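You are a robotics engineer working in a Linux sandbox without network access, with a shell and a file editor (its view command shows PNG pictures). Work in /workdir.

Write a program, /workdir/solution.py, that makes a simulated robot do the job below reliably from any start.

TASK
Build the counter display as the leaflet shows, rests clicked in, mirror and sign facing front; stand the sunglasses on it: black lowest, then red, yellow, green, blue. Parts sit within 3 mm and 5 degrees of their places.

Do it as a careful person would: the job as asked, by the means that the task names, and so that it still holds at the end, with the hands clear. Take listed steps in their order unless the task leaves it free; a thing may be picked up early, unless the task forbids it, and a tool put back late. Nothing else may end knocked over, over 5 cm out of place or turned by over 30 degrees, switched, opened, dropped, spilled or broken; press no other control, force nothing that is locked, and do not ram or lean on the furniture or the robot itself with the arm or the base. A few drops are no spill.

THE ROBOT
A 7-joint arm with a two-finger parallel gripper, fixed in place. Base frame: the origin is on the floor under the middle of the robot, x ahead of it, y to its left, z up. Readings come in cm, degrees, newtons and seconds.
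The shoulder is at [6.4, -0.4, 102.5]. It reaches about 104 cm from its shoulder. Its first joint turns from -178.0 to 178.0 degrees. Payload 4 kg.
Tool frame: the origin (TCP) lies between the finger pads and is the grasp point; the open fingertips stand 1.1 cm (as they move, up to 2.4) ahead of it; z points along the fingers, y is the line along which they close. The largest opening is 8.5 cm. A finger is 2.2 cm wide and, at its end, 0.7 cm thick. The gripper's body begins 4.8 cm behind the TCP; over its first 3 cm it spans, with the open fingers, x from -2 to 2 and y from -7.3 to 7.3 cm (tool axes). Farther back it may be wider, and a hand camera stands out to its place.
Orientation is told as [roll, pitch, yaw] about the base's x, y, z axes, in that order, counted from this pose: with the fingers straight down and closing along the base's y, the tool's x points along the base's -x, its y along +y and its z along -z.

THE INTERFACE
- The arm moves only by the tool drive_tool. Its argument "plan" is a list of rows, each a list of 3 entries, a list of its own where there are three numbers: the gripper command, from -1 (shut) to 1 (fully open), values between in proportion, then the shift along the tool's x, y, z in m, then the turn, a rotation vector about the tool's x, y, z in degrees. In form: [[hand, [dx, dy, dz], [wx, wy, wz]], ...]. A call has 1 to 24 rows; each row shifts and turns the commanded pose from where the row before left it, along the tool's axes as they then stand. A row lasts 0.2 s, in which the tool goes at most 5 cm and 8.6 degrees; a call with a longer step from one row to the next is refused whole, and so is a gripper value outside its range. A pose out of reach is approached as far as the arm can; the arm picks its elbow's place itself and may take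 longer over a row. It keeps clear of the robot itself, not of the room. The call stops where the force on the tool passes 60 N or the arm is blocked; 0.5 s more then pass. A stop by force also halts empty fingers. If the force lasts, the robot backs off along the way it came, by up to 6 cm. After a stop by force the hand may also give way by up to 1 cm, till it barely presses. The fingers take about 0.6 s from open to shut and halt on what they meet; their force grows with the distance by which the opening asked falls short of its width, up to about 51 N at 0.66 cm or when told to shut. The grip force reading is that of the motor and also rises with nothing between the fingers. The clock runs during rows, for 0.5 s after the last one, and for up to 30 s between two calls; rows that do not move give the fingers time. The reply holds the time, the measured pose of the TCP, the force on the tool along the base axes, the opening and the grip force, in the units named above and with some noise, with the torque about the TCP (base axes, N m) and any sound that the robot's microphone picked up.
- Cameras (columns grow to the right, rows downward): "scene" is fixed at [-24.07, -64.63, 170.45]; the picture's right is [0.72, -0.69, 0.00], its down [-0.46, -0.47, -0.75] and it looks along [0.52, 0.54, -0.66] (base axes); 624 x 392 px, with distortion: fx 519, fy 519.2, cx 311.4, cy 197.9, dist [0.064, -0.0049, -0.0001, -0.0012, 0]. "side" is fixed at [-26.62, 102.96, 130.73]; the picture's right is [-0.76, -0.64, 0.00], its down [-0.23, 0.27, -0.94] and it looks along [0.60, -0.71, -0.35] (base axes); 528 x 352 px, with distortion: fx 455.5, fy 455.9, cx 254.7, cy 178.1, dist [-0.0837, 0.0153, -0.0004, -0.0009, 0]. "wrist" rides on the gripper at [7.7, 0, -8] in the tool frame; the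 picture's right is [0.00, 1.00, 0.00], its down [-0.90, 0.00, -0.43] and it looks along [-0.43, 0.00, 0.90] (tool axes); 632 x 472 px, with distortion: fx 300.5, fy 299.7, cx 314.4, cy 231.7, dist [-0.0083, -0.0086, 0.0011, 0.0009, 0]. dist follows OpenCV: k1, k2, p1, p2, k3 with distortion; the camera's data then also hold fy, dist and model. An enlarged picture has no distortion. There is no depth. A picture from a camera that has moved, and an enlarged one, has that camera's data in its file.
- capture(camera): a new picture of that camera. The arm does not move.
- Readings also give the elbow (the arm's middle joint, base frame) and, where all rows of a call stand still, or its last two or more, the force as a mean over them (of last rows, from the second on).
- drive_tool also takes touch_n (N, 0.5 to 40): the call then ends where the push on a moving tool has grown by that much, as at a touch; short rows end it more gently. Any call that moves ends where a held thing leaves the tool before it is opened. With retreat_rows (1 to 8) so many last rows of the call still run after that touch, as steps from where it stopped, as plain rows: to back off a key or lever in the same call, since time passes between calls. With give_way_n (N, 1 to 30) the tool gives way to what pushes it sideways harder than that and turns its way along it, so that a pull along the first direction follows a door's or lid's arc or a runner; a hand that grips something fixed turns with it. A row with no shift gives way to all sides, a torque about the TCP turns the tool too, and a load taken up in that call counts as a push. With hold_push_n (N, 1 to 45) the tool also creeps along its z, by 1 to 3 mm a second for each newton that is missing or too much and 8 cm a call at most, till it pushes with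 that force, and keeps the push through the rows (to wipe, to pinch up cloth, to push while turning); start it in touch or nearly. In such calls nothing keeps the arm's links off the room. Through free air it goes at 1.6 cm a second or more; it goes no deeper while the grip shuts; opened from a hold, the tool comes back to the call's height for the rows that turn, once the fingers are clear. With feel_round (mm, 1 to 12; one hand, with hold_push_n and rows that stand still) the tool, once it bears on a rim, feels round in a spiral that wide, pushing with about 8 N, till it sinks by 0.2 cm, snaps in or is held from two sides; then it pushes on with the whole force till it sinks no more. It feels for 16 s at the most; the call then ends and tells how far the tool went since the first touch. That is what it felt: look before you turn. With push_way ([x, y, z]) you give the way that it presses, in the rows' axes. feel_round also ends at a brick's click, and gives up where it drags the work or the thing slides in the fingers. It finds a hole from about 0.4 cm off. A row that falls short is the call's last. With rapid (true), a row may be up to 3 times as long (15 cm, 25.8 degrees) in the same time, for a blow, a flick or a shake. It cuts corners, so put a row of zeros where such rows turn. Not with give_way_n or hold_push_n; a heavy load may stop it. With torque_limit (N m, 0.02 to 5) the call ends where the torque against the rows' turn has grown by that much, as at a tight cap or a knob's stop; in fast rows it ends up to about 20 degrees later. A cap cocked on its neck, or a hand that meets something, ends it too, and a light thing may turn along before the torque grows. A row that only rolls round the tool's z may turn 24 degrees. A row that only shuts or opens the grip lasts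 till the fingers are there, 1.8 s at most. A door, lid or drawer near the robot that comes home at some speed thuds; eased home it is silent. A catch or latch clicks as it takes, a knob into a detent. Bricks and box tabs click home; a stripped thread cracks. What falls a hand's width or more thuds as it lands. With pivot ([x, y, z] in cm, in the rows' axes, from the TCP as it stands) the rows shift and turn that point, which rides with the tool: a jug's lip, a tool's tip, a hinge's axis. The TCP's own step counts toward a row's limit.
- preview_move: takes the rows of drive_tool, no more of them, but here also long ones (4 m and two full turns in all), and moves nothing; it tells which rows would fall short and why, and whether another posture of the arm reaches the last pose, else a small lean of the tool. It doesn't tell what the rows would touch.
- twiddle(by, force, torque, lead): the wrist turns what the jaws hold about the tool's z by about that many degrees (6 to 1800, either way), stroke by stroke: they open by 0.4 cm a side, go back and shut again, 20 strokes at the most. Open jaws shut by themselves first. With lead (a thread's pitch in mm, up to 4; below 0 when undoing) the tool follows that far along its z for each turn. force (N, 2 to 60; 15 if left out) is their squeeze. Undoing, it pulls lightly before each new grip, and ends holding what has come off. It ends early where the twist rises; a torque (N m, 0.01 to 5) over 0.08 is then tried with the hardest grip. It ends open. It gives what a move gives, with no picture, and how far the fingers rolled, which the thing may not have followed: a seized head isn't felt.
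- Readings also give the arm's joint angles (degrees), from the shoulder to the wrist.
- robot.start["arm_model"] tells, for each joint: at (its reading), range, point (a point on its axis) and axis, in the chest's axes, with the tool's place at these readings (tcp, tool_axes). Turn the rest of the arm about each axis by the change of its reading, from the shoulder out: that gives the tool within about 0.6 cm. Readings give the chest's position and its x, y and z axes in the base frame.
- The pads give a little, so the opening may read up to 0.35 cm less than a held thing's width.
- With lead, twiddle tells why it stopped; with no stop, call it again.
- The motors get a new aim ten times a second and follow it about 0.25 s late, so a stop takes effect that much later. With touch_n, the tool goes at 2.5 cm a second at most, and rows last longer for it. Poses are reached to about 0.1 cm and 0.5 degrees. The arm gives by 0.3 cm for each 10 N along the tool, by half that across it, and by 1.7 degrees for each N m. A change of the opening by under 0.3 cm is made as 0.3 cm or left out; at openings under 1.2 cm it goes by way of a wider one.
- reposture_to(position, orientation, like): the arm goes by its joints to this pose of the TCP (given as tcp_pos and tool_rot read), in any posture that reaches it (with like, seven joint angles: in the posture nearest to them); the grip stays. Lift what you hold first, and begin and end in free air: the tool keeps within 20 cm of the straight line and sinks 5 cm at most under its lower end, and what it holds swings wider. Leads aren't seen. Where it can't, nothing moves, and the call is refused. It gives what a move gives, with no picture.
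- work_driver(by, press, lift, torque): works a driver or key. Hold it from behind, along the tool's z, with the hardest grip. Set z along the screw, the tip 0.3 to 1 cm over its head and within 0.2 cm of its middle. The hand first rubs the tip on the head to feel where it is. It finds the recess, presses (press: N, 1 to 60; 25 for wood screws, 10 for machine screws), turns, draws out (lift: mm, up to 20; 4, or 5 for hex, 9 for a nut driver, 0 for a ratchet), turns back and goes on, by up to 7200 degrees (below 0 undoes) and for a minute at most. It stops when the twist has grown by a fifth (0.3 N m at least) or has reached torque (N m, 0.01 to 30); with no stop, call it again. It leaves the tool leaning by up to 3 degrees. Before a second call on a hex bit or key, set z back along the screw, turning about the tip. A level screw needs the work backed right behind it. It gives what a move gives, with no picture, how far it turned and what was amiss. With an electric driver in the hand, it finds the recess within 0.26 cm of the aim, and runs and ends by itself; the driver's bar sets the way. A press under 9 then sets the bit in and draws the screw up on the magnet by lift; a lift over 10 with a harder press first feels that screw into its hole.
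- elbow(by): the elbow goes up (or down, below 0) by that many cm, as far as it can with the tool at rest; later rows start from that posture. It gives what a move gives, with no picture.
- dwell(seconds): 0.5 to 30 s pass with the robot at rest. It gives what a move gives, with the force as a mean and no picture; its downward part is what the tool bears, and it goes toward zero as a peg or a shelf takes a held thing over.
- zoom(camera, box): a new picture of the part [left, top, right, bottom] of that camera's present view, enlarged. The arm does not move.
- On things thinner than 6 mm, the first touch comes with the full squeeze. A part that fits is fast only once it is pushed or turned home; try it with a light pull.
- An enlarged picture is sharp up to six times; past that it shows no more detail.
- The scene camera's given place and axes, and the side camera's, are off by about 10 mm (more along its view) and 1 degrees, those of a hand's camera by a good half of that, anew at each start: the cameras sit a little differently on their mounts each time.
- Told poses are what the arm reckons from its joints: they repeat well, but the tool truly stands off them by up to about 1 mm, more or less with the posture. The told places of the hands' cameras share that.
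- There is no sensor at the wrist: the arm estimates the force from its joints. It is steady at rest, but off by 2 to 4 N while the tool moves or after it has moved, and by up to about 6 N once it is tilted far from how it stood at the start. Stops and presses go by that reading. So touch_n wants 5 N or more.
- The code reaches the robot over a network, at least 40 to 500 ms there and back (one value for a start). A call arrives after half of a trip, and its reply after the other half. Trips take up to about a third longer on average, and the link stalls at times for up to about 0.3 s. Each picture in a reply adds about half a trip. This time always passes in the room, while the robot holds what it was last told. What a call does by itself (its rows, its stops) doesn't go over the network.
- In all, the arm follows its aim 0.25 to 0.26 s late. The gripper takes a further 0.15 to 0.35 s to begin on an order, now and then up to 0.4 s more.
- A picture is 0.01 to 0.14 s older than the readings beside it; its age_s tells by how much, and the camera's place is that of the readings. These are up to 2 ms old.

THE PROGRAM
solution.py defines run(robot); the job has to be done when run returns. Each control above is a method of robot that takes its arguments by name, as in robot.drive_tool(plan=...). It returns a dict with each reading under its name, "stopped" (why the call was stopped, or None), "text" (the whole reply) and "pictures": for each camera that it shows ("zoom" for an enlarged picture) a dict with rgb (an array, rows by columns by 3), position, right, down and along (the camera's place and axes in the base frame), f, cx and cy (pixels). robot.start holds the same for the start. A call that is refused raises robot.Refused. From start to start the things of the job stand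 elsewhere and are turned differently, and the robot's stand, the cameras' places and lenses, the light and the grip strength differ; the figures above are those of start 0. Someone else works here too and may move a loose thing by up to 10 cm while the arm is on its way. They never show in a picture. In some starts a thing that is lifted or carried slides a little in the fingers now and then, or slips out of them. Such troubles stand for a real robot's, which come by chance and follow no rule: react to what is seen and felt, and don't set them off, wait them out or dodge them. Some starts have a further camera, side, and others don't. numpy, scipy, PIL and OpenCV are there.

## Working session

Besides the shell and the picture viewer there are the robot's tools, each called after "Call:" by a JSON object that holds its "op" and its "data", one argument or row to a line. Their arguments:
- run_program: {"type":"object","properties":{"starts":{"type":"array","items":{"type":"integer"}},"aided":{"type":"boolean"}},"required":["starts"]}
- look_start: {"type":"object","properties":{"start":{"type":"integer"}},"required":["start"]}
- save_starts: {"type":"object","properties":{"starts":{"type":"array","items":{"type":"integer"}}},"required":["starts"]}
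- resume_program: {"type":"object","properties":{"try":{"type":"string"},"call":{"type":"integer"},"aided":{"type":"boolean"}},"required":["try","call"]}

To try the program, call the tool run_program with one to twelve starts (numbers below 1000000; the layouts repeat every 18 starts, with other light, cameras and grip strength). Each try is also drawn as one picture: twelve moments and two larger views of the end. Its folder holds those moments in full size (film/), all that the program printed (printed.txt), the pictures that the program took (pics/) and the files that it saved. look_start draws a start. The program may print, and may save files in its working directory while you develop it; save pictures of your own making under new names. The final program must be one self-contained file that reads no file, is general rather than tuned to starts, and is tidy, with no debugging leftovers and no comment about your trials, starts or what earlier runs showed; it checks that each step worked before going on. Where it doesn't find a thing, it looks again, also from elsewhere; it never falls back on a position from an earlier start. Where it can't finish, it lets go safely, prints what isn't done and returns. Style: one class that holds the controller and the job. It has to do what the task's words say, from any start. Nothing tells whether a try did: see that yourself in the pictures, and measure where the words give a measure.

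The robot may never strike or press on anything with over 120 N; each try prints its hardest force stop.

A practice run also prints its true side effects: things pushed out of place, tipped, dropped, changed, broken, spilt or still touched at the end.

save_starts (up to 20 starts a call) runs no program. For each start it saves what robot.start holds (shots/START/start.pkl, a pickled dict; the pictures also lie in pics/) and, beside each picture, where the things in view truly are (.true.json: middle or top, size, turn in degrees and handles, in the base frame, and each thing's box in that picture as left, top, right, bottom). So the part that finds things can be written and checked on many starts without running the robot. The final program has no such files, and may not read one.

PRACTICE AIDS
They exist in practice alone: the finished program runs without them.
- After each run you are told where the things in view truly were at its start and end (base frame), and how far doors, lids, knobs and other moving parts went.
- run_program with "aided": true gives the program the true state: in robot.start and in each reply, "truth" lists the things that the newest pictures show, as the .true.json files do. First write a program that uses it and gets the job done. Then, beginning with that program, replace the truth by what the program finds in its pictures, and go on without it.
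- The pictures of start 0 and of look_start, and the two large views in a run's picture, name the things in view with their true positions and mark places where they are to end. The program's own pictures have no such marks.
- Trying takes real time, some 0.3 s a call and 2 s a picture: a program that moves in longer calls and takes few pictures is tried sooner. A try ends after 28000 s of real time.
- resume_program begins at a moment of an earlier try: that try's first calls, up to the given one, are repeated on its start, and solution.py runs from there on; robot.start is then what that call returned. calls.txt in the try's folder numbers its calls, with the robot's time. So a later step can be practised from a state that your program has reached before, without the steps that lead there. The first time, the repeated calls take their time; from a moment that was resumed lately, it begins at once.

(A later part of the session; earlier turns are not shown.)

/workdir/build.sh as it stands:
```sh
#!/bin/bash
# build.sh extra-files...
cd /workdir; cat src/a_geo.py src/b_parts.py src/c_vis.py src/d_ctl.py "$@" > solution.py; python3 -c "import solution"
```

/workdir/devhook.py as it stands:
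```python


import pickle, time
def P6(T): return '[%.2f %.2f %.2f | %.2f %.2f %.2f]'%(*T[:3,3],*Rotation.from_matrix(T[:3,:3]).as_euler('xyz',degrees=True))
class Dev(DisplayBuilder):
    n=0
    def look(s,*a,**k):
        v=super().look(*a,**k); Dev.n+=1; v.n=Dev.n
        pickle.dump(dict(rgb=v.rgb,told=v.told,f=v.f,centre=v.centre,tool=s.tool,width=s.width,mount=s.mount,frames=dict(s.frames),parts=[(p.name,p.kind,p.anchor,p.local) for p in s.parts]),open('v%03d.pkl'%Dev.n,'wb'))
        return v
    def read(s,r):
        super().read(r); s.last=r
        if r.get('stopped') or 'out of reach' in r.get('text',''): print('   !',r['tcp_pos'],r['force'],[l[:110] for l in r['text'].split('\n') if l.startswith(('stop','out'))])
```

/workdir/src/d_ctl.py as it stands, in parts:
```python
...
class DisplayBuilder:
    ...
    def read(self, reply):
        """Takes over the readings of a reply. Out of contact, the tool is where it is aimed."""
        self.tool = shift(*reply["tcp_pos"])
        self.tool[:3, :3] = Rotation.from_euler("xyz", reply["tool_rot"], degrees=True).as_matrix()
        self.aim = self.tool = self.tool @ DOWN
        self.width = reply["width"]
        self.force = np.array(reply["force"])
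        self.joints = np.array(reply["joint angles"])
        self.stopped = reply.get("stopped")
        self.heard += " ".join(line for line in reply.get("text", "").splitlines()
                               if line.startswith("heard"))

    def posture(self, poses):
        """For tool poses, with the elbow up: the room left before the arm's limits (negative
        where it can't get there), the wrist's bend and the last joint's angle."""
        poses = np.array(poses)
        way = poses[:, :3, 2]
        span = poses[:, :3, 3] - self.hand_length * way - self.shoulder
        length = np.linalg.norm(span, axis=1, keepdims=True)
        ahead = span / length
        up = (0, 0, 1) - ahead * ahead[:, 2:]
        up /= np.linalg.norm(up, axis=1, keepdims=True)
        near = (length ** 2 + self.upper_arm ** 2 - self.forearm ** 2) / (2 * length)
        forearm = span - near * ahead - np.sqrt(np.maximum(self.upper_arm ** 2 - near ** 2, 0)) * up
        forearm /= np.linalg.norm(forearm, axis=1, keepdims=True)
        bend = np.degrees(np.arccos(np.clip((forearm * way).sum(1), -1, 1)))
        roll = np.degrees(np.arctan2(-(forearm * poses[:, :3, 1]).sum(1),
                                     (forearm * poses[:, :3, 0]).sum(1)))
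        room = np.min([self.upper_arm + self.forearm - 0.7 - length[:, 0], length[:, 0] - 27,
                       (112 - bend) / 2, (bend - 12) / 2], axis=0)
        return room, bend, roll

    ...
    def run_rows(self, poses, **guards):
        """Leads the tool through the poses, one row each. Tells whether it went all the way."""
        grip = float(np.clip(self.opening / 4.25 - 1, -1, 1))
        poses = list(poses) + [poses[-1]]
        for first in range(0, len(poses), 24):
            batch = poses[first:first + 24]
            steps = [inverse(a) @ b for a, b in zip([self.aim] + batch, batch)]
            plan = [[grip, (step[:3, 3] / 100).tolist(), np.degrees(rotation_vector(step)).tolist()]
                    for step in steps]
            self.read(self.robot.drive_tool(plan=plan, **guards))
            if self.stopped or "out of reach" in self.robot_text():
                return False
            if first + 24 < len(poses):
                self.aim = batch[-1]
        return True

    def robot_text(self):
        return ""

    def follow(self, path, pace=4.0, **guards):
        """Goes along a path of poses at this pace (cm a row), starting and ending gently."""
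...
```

Call:
{"op": "run_program", "data": {
  "starts": [14]
}}

```text
start 14: the program ran to its end; ended at 75 s after 53 calls; force stops 0; side effects: none; picture: runs/013_start14/film.png
truly, at the start (base frame, cm): stepped side middle [50.1, 26.2, 84.3], turned -90.0 degrees; stepped side middle [50.1, -1.2, 84.3], turned -90.0 degrees; display shelf middle [34.8, 40.5, 75.6], turned -90.0 degrees; black display sunglasses middle [53.1, -12.7, 77.3], turned -90.0 degrees; display shelf middle [40.8, 40.5, 75.6], turned -90.0 degrees; red display sunglasses middle [35.1, -12.7, 77.3], turned -90.0 degrees; display shelf middle [46.8, 40.5, 75.6], turned -90.0 degrees; yellow display sunglasses middle [59.1, -12.7, 77.3], turned -90.0 degrees; display shelf middle [52.8, 40.5, 75.6], turned -90.0 degrees; green display sunglasses middle [41.1, -12.7, 77.3], turned -90.0 degrees; display shelf middle [58.8, 40.5, 75.6], turned -90.0 degrees; blue display sunglasses middle [47.1, -12.7, 77.3], turned -90.0 degrees; display mirror middle [64.8, -16.0, 80.5], turned -90.0 degrees; name sign middle [64.8, 40.5, 76.7], turned -90.0 degrees; nose rest middle [37.1, -23.5, 75.9], turned 20.0 degrees; nose rest middle [41.3, -25.5, 77.6], turned -90.0 degrees
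truly, at the end (base frame, cm): stepped side middle [50.1, 26.2, 84.3], turned -90.0 degrees; stepped side middle [50.1, -1.2, 84.3], turned -90.0 degrees; display shelf middle [34.8, 40.5, 75.6], turned -90.0 degrees; black display sunglasses middle [53.1, -12.7, 77.3], turned -90.0 degrees; display shelf middle [40.8, 40.5, 75.6], turned -90.0 degrees; red display sunglasses middle [35.1, -12.7, 77.3], turned -90.0 degrees; display shelf middle [46.8, 40.5, 75.6], turned -90.0 degrees; yellow display sunglasses middle [59.1, -12.7, 77.3], turned -90.0 degrees; display shelf middle [52.8, 40.5, 75.6], turned -90.0 degrees; green display sunglasses middle [41.1, -12.7, 77.3], turned -90.0 degrees; display shelf middle [58.8, 40.5, 75.6], turned -90.0 degrees; blue display sunglasses middle [47.1, -12.7, 77.3], turned -90.0 degrees; display mirror middle [64.8, -16.0, 80.5], turned -90.0 degrees; name sign middle [64.8, 40.5, 76.7], turned -90.0 degrees; nose rest middle [37.1, -23.5, 75.9], turned 20.0 degrees; nose rest middle [41.3, -25.5, 77.6], turned -90.0 degrees
.   0.  65. -84.]
   ! [38.31, 19.65, 106.72] [-1.0, 1.6, -1.2] ['out of reach, approached as far as the arm can: row 2 (row 2: joint 6, 7 at its end (1 is at the shoulder); sh']
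   ! [38.49, 18.92, 106.8] [-1.2, 2.0, -1.5] ['out of reach, approached as far as the arm can: row 2 (row 2: joint 6, 7 at its end (1 is at the shoulder); sh']
True [17.7 58.3] [5] [  81.   74.  149.  107.  -60.  117. -176.] [ 46.   1.   0. 106.   0.  64. -86.]
True [0.05 0.36] [5] [  80.   62.  136.  111.  -63.   99. -147.] [  28.   -2.    0.  110.    0.   50. -130.]
True [0.03 0.3 ] [5] [  57.   61.  102.   83.  -61.  104. -162.] [  17.   28.    0.   81.    0.   71. -149.]
cal [50.89 14.35 81.81 | -3.22 -7.00 5.41] [-1.69 -0.70 1.56 | -0.11 4.34 -5.80] 0.33
   ! [52.1, 18.2, 99.64] [0.3, 1.7, -0.3] ['out of reach, approached as far as the arm can: row 3 (row 3: joint 6, 7 at its end (1 is at the shoulder); sh']
   ! [52.0, 18.24, 99.6] [0.7, 2.5, -0.1] ['out of reach, approached as far as the arm can: row 1 (row 1: joint 6, 7 at its end (1 is at the shoulder); sh']
True [21.94 62.2 ] [  59.   70.  116.   82.  -72.  117. -176.] [  22.   27.    0.   80.    0.   72. -130.]
   ! [51.83, 18.23, 99.52] [1.0, 2.9, -0.1] ['out of reach, approached as far as the arm can: row 1 (row 1: joint 6, 7 at its end (1 is at the shoulder); sh']
   ! [51.67, 18.27, 99.5] [0.5, 3.6, 0.2] ['out of reach, approached as far as the arm can: row 1 (row 1: joint 6, 7 at its end (1 is at the shoulder); sh']
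True [17.26 68.45] [  59.   70.  117.   83.  -72.  117. -175.] [  22.   27.    0.   81.    0.   71. -130.]
   ! [51.43, 17.57, 99.44] [0.0, 2.8, 0.2] ['out of reach, approached as far as the arm can: row 2 (row 2: joint 6, 7 at its end (1 is at the shoulder); sh']
   ! [51.15, 16.9, 99.46] [0.7, 1.3, 1.3] ['out of reach, approached as far as the arm can: row 2 (row 2: joint 6, 7 at its end (1 is at the shoulder); sh']
True [ 35.79 148.2 ] [  59.   70.  118.   86.  -72.  117. -175.] [  20.   24.    0.   85.    0.   69. -128.]
   ! [51.01, 16.5, 99.43] [0.0, 1.2, 1.6] ['out of reach, approached as far as the arm can: row 2 (row 2: joint 6, 7 at its end (1 is at the shoulder); sh']
   ! [50.92, 16.43, 99.36] [0.2, 1.3, 1.4] ['out of reach, approached as far as the arm can: row 1 (row 1: joint 6, 7 at its end (1 is at the shoulder); sh']
True [0.08 0.14] [ 39.  25.  89. 104. -39.  68. -30.] [-24.   9.   0. 103.   0.  55.  63.]
(1.90 0.2)(1.82 0.6)(1.72 1.1)(1.60 0.5)(1.49 0.7)(1.40 1.4)(1.31 1.7) t 74.9 59
```

```bash
cd /workdir && python3 - <<'E'
s=open('src/d_ctl.py').read()
s=s.replace("np.arctan2(-(forearm * poses[:, :3, 1]).sum(1),","np.arctan2((forearm * poses[:, :3, 1]).sum(1),")
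s=s.replace('''            if self.stopped or "out of reach" in self.robot_text():''','''            if self.stopped or self.fell_short:''')
s=s.replace('''    def robot_text(self):
        return ""

''','')
s=s.replace('''        self.heard += " ".join(line for line in reply.get("text", "").splitlines()
                               if line.startswith("heard"))
''','''        lines = reply.get("text", "").splitlines()
        self.fell_short = any(line.startswith("out of reach") for line in lines)
        self.heard += " ".join(line for line in lines if line.startswith("heard"))
''')
open('src/d_ctl.py','w').write(s)
E
./build.sh devhook.py e2.py; head -5 runs/013_start14/printed.txt | cut -c1-200
```

```text
q [129.8 -43.6  80.5  93.   43.   94.3 131.3] [   4.   12.    0.   91.    0.   76. -170.] 42.08242662300244 31.44556975087893 30.95001615508721
q [ 43.1   5.3  31.1  80.6  -3.   94.8 -12.3] [16.  5.  0. 80.  0. 95. 16.]
base [51.09 14.67 81.34 | -2.15 3.12 -2.12]
True [0.09 0.42] [5] [ 37.   9.  18.  78.  -1.  88. -20.] [23.  9.  0. 78.  0. 88. 23.]
True [0.05 0.41] [5] [  63.   26.   31.   71.    5.   86. -123.] [ 45.  24.   0.  70.   0.  88. 134.]
```

Call:
{"op": "run_program", "data": {
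  "starts": [14]
}}

```text
start 14: the program ran to its end; ended at 75 s after 45 calls; force stops 0; side effects: none; picture: runs/014_start14/film.png
truly, at the start (base frame, cm): stepped side middle [50.1, 26.2, 84.3], turned -90.0 degrees; stepped side middle [50.1, -1.2, 84.3], turned -90.0 degrees; display shelf middle [34.8, 40.5, 75.6], turned -90.0 degrees; black display sunglasses middle [53.1, -12.7, 77.3], turned -90.0 degrees; display shelf middle [40.8, 40.5, 75.6], turned -90.0 degrees; red display sunglasses middle [35.1, -12.7, 77.3], turned -90.0 degrees; display shelf middle [46.8, 40.5, 75.6], turned -90.0 degrees; yellow display sunglasses middle [59.1, -12.7, 77.3], turned -90.0 degrees; display shelf middle [52.8, 40.5, 75.6], turned -90.0 degrees; green display sunglasses middle [41.1, -12.7, 77.3], turned -90.0 degrees; display shelf middle [58.8, 40.5, 75.6], turned -90.0 degrees; blue display sunglasses middle [47.1, -12.7, 77.3], turned -90.0 degrees; display mirror middle [64.8, -16.0, 80.5], turned -90.0 degrees; name sign middle [64.8, 40.5, 76.7], turned -90.0 degrees; nose rest middle [37.1, -23.5, 75.9], turned 20.0 degrees; nose rest middle [41.3, -25.5, 77.6], turned -90.0 degrees
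truly, at the end (base frame, cm): stepped side middle [50.1, 26.2, 84.3], turned -90.0 degrees; stepped side middle [50.1, -1.2, 84.3], turned -90.0 degrees; display shelf middle [34.8, 40.5, 75.6], turned -90.0 degrees; black display sunglasses middle [53.1, -12.7, 77.3], turned -90.0 degrees; display shelf middle [40.8, 40.5, 75.6], turned -90.0 degrees; red display sunglasses middle [35.1, -12.7, 77.3], turned -90.0 degrees; display shelf middle [46.8, 40.5, 75.6], turned -90.0 degrees; yellow display sunglasses middle [59.1, -12.7, 77.3], turned -90.0 degrees; display shelf middle [52.8, 40.5, 75.6], turned -90.0 degrees; green display sunglasses middle [41.1, -12.7, 77.3], turned -90.0 degrees; display shelf middle [58.8, 40.5, 75.6], turned -90.0 degrees; blue display sunglasses middle [47.1, -12.7, 77.3], turned -90.0 degrees; display mirror middle [64.8, -16.0, 80.5], turned -90.0 degrees; name sign middle [64.8, 40.5, 76.7], turned -90.0 degrees; nose rest middle [37.1, -23.5, 75.9], turned 20.0 degrees; nose rest middle [41.3, -25.5, 77.6], turned -90.0 degrees
q [129.8 -43.6  80.5  93.   43.   94.3 131.3] [  4.  12.   0.  91.   0.  76. 170.] 42.08242662300244 31.44556975087893 30.95001615508721
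q [ 20.6   5.4   5.2  80.   -0.5  94.6 -15.4] [ 16.   5.   0.  80.   0.  95. -16.]
base [50.83 14.46 80.53 | -4.87 3.89 -2.48]
True [0.04 0.3 ] [5] [ 18.   9.  -5.  80.   3.  86. -23.] [ 22.   9.   0.  80.   0.  86. -22.]
True [0.1  0.54] [5] [  46.   24.    2.   72.   17.   87. -134.] [  45.   24.    0.   72.    0.   87. -135.]
True [0.12 0.5 ] [5] [ 52. -18. -12. 132.  34.  54. -82.] [ 70. -18.   0. 133.   0.  59. -89.]
True [0.16 0.4 ] [5] [113. -47.  68.  99.  40.  82.  44.] [ -8.   6.   0.  98.   0.  70. 103.]
True [0.07 0.29] [5] [137. -41.  64. 113.  61.  84.  82.] [ 28.  -2.   0. 111.   0.  49. 129.]
True [0.08 0.28] [5] [155. -58.  87.  84.  58.  96. 104.] [ 16.  28.   0.  83.   0.  70. 149.]
cal [50.14 15.21 78.84 | 6.07 -4.03 -3.00] [-1.61 0.45 -0.65 | 0.74 1.39 0.20] 0.26
   ! [51.16, 27.41, 101.91] [-0.3, 2.5, 1.3] ['out of reach, approached as far as the arm can: row 7 (row 7: joint 1 at its end (1 is at the shoulder); short']
False [13.62 36.3 ] [175. -54.  94.  71.  54.  98.  59.] [31. 31.  0. 69.  0. 80. 95.]
True [0.08 0.28] [161. -41.  92. 109.  58.  54.  -1.] [ 37.  15.   0. 107.   0.  35.  58.]
True [0.24 0.33] [ 78. -42.  77. 124.  49.  60. -24.] [-35.   5.   0. 122.   0.  42.  43.]
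True [0.03 0.3 ] [ 90. -20. 103. 123.  24.  40. -90.] [-25.   8.   0. 121.   0.  38. -58.]
(2.30 0.6)(2.22 0.1)(2.09 0.3)(2.01 0.6)(1.91 0.7)(1.82 0.9)(1.70 0.9) t 74.9 58
```

```bash
cd /workdir; cat runs/014_start14/printed.txt | cut -c1-200
```

```text
q [129.8 -43.6  80.5  93.   43.   94.3 131.3] [  4.  12.   0.  91.   0.  76. 170.] 42.08242662300244 31.44556975087893 30.95001615508721
q [ 20.6   5.4   5.2  80.   -0.5  94.6 -15.4] [ 16.   5.   0.  80.   0.  95. -16.]
base [50.83 14.46 80.53 | -4.87 3.89 -2.48]
True [0.04 0.3 ] [5] [ 18.   9.  -5.  80.   3.  86. -23.] [ 22.   9.   0.  80.   0.  86. -22.]
True [0.1  0.54] [5] [  46.   24.    2.   72.   17.   87. -134.] [  45.   24.    0.   72.    0.   87. -135.]
True [0.12 0.5 ] [5] [ 52. -18. -12. 132.  34.  54. -82.] [ 70. -18.   0. 133.   0.  59. -89.]
True [0.16 0.4 ] [5] [113. -47.  68.  99.  40.  82.  44.] [ -8.   6.   0.  98.   0.  70. 103.]
True [0.07 0.29] [5] [137. -41.  64. 113.  61.  84.  82.] [ 28.  -2.   0. 111.   0.  49. 129.]
True [0.08 0.28] [5] [155. -58.  87.  84.  58.  96. 104.] [ 16.  28.   0.  83.   0.  70. 149.]
cal [50.14 15.21 78.84 | 6.07 -4.03 -3.00] [-1.61 0.45 -0.65 | 0.74 1.39 0.20] 0.26
   ! [51.16, 27.41, 101.91] [-0.3, 2.5, 1.3] ['out of reach, approached as far as the arm can: row 7 (row 7: joint 1 at its end (1 is at the shoulder); short']
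False [13.62 36.3 ] [175. -54.  94.  71.  54.  98.  59.] [31. 31.  0. 69.  0. 80. 95.]
True [0.08 0.28] [161. -41.  92. 109.  58.  54.  -1.] [ 37.  15.   0. 107.   0.  35.  58.]
True [0.24 0.33] [ 78. -42.  77. 124.  49.  60. -24.] [-35.   5.   0. 122.   0.  42.  43.]
True [0.03 0.3 ] [ 90. -20. 103. 123.  24.  40. -90.] [-25.   8.   0. 121.   0.  38. -58.]
(2.30 0.6)(2.22 0.1)(2.09 0.3)(2.01 0.6)(1.91 0.7)(1.82 0.9)(1.70 0.9) t 74.9 58
```

```bash
cd /workdir && ls && wc -l src/* && cat src/a_geo.py src/b_parts.py
```

```text
build.sh
devhook.py
dims1.py
dims2.py
dims3.py
dv.py
e1.py
e2.py
fitlib.py
g0.py
lib0.py
lib1.py
mont.py
par1.json
par2.json
par3.json
pics
runs
shots
sil.py
solution.py
src
start0
tab.py
topng.py
v
xm.py
  156 src/a_geo.py
  117 src/b_parts.py
  179 src/c_vis.py
  258 src/d_ctl.py
  710 total
"""Builds the counter display and stands the sunglasses on it.

Lengths are in cm, angles in degrees, poses are 4x4 matrices. The frame of every part has x
toward the back of the display, y to the left and z up when the part is in its place.
"""
from types import SimpleNamespace as Record

import cv2
import numpy as np
from scipy.spatial.transform import Rotation

# ---------------------------------------------------------------------------- geometry


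def shift(x=0.0, y=0.0, z=0.0):
    pose = np.eye(4)
    pose[:3, 3] = x, y, z
    return pose


def spin(vector):
    """The pose that turns by a rotation vector given in radians."""
    pose = np.eye(4)
    pose[:3, :3] = cv2.Rodrigues(np.array(vector, float))[0]
    return pose


def turn(axis, degrees):
    return spin(np.eye(3)["xyz".index(axis)] * np.radians(degrees))


def about(point, motion):
    """The motion, carried out about a point instead of the origin."""
    return shift(*point) @ motion @ shift(*-np.array(point, float))


def inverse(pose):
    return np.linalg.inv(pose)


def apply(pose, points):
    return np.asarray(points, float) @ pose[:3, :3].T + pose[:3, 3]


def rotation_vector(pose):
    return Rotation.from_matrix(pose[:3, :3]).as_rotvec()


def difference(a, b):
    """Distance and angle between two poses."""
    angle = np.degrees(np.linalg.norm(rotation_vector(inverse(a) @ b)))
    return np.linalg.norm(a[:3, 3] - b[:3, 3]), angle


def boxes(*spans):
    """Boxes from (x0, x1, y0, y1, z0, z1), each as the matrix that maps the unit cube onto it."""
    result = np.tile(np.eye(4), (len(spans), 1, 1))
    for box, span in zip(result, spans):
        low, high = np.array(span[0::2], float), np.array(span[1::2], float)
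        box[:3, :3] = np.diag(np.abs(high - low) / 2)
        box[:3, 3] = (high + low) / 2
    return result


def grown(solids, margin):
    result = solids.copy()
    result[:, :3, :3] *= 1 + margin / np.linalg.norm(solids[:, :3, :3], axis=1, keepdims=True)
    return result


def clearance(bodies, obstacles, limit=2.0):
    """For each set of boxes in bodies, its gap to the obstacles (negative inside), up to limit."""
    gaps = np.full(len(bodies), limit)
    centre, extent = bodies[..., :3, 3], np.abs(bodies[..., :3, :3]).sum(-1)
    middle, size = obstacles[:, :3, 3], np.abs(obstacles[:, :3, :3]).sum(-1)
    low, high = (centre - extent).min((0, 1)) - limit, (centre + extent).max((0, 1)) + limit
    near = ((middle + size > low) & (middle - size < high)).all(1)
    obstacles, middle, size = obstacles[near], middle[near], size[near]
    apart = np.abs(centre[:, :, None] - middle) - extent[:, :, None] - size
    body, piece, other = np.nonzero((apart < limit).all(-1))
    if len(body):
        a, b = bodies[body, piece, :3].swapaxes(1, 2), obstacles[other, :3].swapaxes(1, 2)
        crossed = np.cross(a[:, :3, None], b[:, None, :3]).reshape(-1, 9, 3)
        axes = np.concatenate([a[:, :3], b[:, :3], crossed], 1)
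        axes /= np.maximum(np.linalg.norm(axes, axis=2, keepdims=True), 1e-9)
        spans = np.abs(axes @ np.concatenate([a[:, :3], b[:, :3]], 1).swapaxes(1, 2)).sum(2)
        gap = np.abs((axes * (a[:, 3] - b[:, 3])[:, None]).sum(2)) - spans
        np.minimum.at(gaps, body, np.where(spans > 1e-3, gap, -np.inf).max(1))
    return gaps


def hidden(eye, points, solids, skin=0.03):
    """Which points lie behind one of the solid boxes, seen from the eye."""
    half = np.linalg.norm(solids[:, :3, :3], axis=1)
    axes = solids[:, :3, :3] / half[:, None]
    origin = np.einsum("bi,bij->bj", eye - solids[:, :3, 3], axes)[:, None]
    ray = (points - eye) @ axes
    ray[np.abs(ray) < 1e-9] = 1e-9
    half = np.maximum(half - skin, 1e-3)[:, None]
    first, second = (-half - origin) / ray, (half - origin) / ray
    enter, leave = np.minimum(first, second).max(2), np.maximum(first, second).min(2)
    return ((enter < leave) & (enter < 1) & (leave > 0)).any(0)


# ---------------------------------------------------------------------------- the hand

DOWN = np.diag([-1.0, 1.0, -1.0, 1.0])


def tip_ahead(width):
    """How far the fingertips stand ahead of the TCP at this opening."""
    return np.sqrt(5.75 ** 2 - (width / 2 - 0.57) ** 2) - 3.32


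def hand_boxes(width):
    """The hand at this opening, in the tool frame. The first four boxes are the fingers."""
    def link(start, end, radius, half_x):
        way = end - start
        length = np.linalg.norm(way)
        return (shift(0, *start) @ turn("x", np.degrees(np.arctan2(way[1], way[0])))
                @ boxes((-half_x, half_x, -radius / 2, length + radius / 2, -radius, radius)))

    inner, tip = width / 2, tip_ahead(width)
    pivot = np.array([inner + 0.75, tip - 4.45])
    outer = pivot + (1.8, -0.65)
    swing = 0.8 * (1 - width / 8.5) - 0.13
    knuckle = np.array([3.06 + 3.18 * np.cos(swing), -8.37 + 3.18 * np.sin(swing)])
    finger = boxes((-1.1, 1.1, inner, inner + 0.7, tip - 3.75, tip),
                   (-1.1, 1.1, inner + 0.7, inner + 1.3, tip - 4.4, tip - 0.65))
    links = np.concatenate([link(pivot + (0.2, 0.7), outer, 0.55, 1.4),
                            link(outer, knuckle, 0.55, 1.2),
                            link(knuckle, np.array([3.06, -8.37]), 0.65, 1.2),
                            link(pivot, np.array([1.32, -7.77]), 0.55, 1.95)])
    body = boxes((-2, 2, -4.2, 4.2, -10.2, -4.8), (-3.75, 3.75, -3.75, 3.75, -14, -8.3),
                 (-5.4, -3.1, -1.5, 1.5, -12.2, -8.3), (3, 7.6, -4.8, 4.8, -16.4, -14.1),
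                 (-4.6, 4.6, -4.6, 4.6, -36, -14), (3.7, 9.7, -1.4, 1.4, -11.7, -8.3))
    other = turn("z", 180)
    return np.concatenate([finger, other @ finger, links, other @ links, body])


def attitude(pose):
    """Splits a tool orientation into its lean from the vertical and its turn about it."""
    axis = np.cross([0, 0, -1], pose[:3, 2])
    angle = np.arccos(np.clip(-pose[2, 2], -1, 1))
    lean = axis * angle / max(np.linalg.norm(axis), 1e-9)
    upright = spin(-lean) @ pose @ DOWN
    return lean, np.degrees(np.arctan2(upright[1, 0], upright[0, 0]))


def glide(start, end, shares, extra_turn=0):
    """Poses on the way between two poses; extra_turn adds whole turns about the vertical."""
    (lean, heading), (new_lean, new_heading) = attitude(start), attitude(end)
    swing = (new_heading - heading + 180) % 360 - 180 + 360 * extra_turn
    return [shift(*(start[:3, 3] + (end[:3, 3] - start[:3, 3]) * share))
            @ spin(lean + (new_lean - lean) * share) @ turn("z", heading + swing * share) @ DOWN
            for share in shares]


# ---------------------------------------------------------------------------- the kit

STEP_RUN, STEP_RISE = 4.8, 2.8
BASE_HEIGHT = 1.6
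GLASSES_ORDER = ("black", "red", "yellow", "green", "blue")


def chain(points):
    points = np.array(points, float)
    return np.stack([points[:-1], points[1:]], 1)


def rectangle(x0, x1, y0, y1, z):
    return chain([(x0, y0, z), (x1, y0, z), (x1, y1, z), (x0, y1, z), (x0, y0, z)])


def box_edges(x0, x1, y0, y1, z0, z1):
    uprights = [((x, y, z0), (x, y, z1)) for x in (x0, x1) for y in (y0, y1)]
    return np.concatenate([rectangle(x0, x1, y0, y1, z0), rectangle(x0, x1, y0, y1, z1), uprights])


def plate_edges(outline, axis, half):
    """The edges of a plate with this outline, whose thickness runs along the given axis."""
    faces = [np.insert(np.array(outline, float), axis, depth, axis=1) for depth in (-half, half)]
    return np.concatenate([chain(face) for face in faces] + [np.stack(faces, 1)])


def mirrored(outline):
    """A closed outline from its half at positive y."""
    return outline + [(-y, z) for y, z in outline[::-1]] + outline[:1]


def model(solids, edges, **more):
    return Record(solids=boxes(*solids), edges=np.concatenate(edges), **more)


def base_model():
    rim = [np.array([((-13.9, y, z), (13.9, y, z)), ((x, -8.9, z), (x, 8.9, z))])
           for x, y in ((-14.5, -9.5), (14.5, 9.5)) for z in (0, -BASE_HEIGHT)]
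    slots = [rectangle(-8.66, 11.66, y - 0.44, y + 0.44, 0) for y in (-8.2, 8.2)]
    slots.append(rectangle(-13.69, -13.11, -7.18, 7.18, 0))
    return model([(-14.5, 14.5, -9.5, 9.5, -BASE_HEIGHT, 0)], rim + slots)


def side_model():
    outline, solids = [(-9.4, 0), (-9.4, 1.1), (-13, 1.1)], [(-9.4, 10.6, -0.3, 0.3, 0, 1.2)]
    for step in range(5):
        x, z = -13 + STEP_RUN * step, 2.7 + STEP_RISE * step
        outline += [(x, z), (x + 1.6, z), (x + 1.6, z + 0.85), (x + 1.72, z + 0.97),
                    (x + 3.08, z + 0.97), (x + 3.2, z + 0.85), (x + 3.2, z), (x + STEP_RUN, z)]
        solids += [(x, 13, -0.3, 0.3, 1.1, z), (x + 1.6, x + 3.2, -0.3, 0.3, z - 0.1, z + 0.85)]
    outline += [(11, 18.6), (11.82, 18.6), (11.82, 16.2), (12.18, 16.2), (12.18, 18.6),
                (13, 18.6), (13, 1.1), (10.6, 1.1), (10.6, 0), (-9.4, 0)]
    solids.append((11, 13, -0.3, 0.3, 1.1, 18.6))
    return model(solids, [plate_edges(outline, 1, 0.3)])


def shelf_model():
    board, lip = (-1.5, 1.5, -9.5, 9.5, 0, 0.9), (-1.5, -1.24, -7, 7, 0.9, 1.5)
    holes = [rectangle(-0.83, 0.83, y - 0.35, y + 0.35, 0.9) for y in (-8.2, 8.2)]
    holes.append(rectangle(-0.6, 0.4, -0.45, 0.45, 0.9))
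    return model([board, lip], [box_edges(*board), rectangle(*lip[:4], 1.5)] + holes)


def rest_model():
    pieces = [(0.7, 1, -1.4, 1.4, 0, 4.2), (-1, 0.7, -0.6, 0.6, 0, 1.9),
              (-0.48, 0.48, -0.4, 0.4, -0.7, 0)]
    return model(pieces, [box_edges(*piece) for piece in pieces])


def sign_model():
    plate = (-0.15, 0.15, -7, 7, 0, 3.4)
    return model([plate], [box_edges(*plate)])


def mirror_model():
    outline = mirrored([(7.82, 0), (7.82, 1), (8.58, 1), (8.58, 0), (9.5, 0), (9.5, 10.2),
                        (9.27, 10.77), (8.7, 11)])
    return model([(-0.15, 0.15, -9.5, 9.5, 0, 11)], [plate_edges(outline, 0, 0.15)])


def glasses_model():
    outline = np.array(mirrored([
        (0, 3.5), (0.62, 3.35), (0.9, 2.2), (1.33, 0.85), (1.85, 0.26), (2.7, 0.03), (4.2, 0),
        (5.45, 0.2), (6.0, 0.62), (6.3, 1.55), (6.45, 3.45), (6.8, 3.45), (6.8, 4.25),
        (6.4, 4.25), (6.1, 4.6), (5.1, 4.8), (3.3, 4.82), (1.5, 4.77), (0.9, 4.6), (0.65, 4.2),
        (0, 4.2)]))
    frame = plate_edges(outline, 0, 0.2)
    frame[..., 0] += 0.0135 * frame[..., 1] ** 2 - 0.35
    lenses = [(-0.5, -0.15, 1.1 * s, 3.8 * s, 0.2, 4.7) for s in (-1, 1)]
    lenses += [(-0.2, 0.15, 3.8 * s, 6.1 * s, 0.4, 4.6) for s in (-1, 1)]
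    return model(lenses + [(0.55, 1.0, -6.6, 6.6, 3.4, 4.1)], [frame])


def board_model():
    """The tray that the kit comes on, with its holders; the origin is under the base."""
    holders = [(-10.9, 12, y - 1.1, y + 1.1, 0, 1.2) for y in (-13.7, 13.7)]
    holders += [(13.4, 15.6, 20, 36, 0, 1.0), (13.4, 15.6, -39, -18, 0, 2.2)]
    for x in range(-15, 10, 6):
        holders += [(x - 1.4, x + 1.4, -39.6, -36.4, 0, 0.9),
                    (x + 1.03, x + 1.33, -26.6, -23.8, 0, 4.2),
                    (x - 0.7, x + 1.03, -25.75, -24.65, 0, 1.8),
                    (x - 1.06, x - 0.78, -31.2, -19.2, 0, 0.6)]
    tray = (-17.5, 17, -40.5, 40.5, -0.9, 0)
    return model(holders + [tray], [box_edges(*piece) for piece in holders + [tray]])


MODELS = {"base": base_model(), "board": board_model(), "side": side_model(),
          "shelf": shelf_model(), "rest": rest_model(), "sign": sign_model(),
          "mirror": mirror_model(), "glasses": glasses_model()}

# The table, the leaflet that leans behind the tray, and the neighbouring work, in the tray's frame.
SURROUNDINGS = np.concatenate([
    boxes((-21, 40, -50, 50, -10, -0.9), (-25, 40, 45, 120, -10, 12), (-40, 40, -120, -52, -10, 30)),
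    shift(17.1) @ turn("y", 14.6) @ boxes((0, 3, -5, 90, -1, 30))])
```

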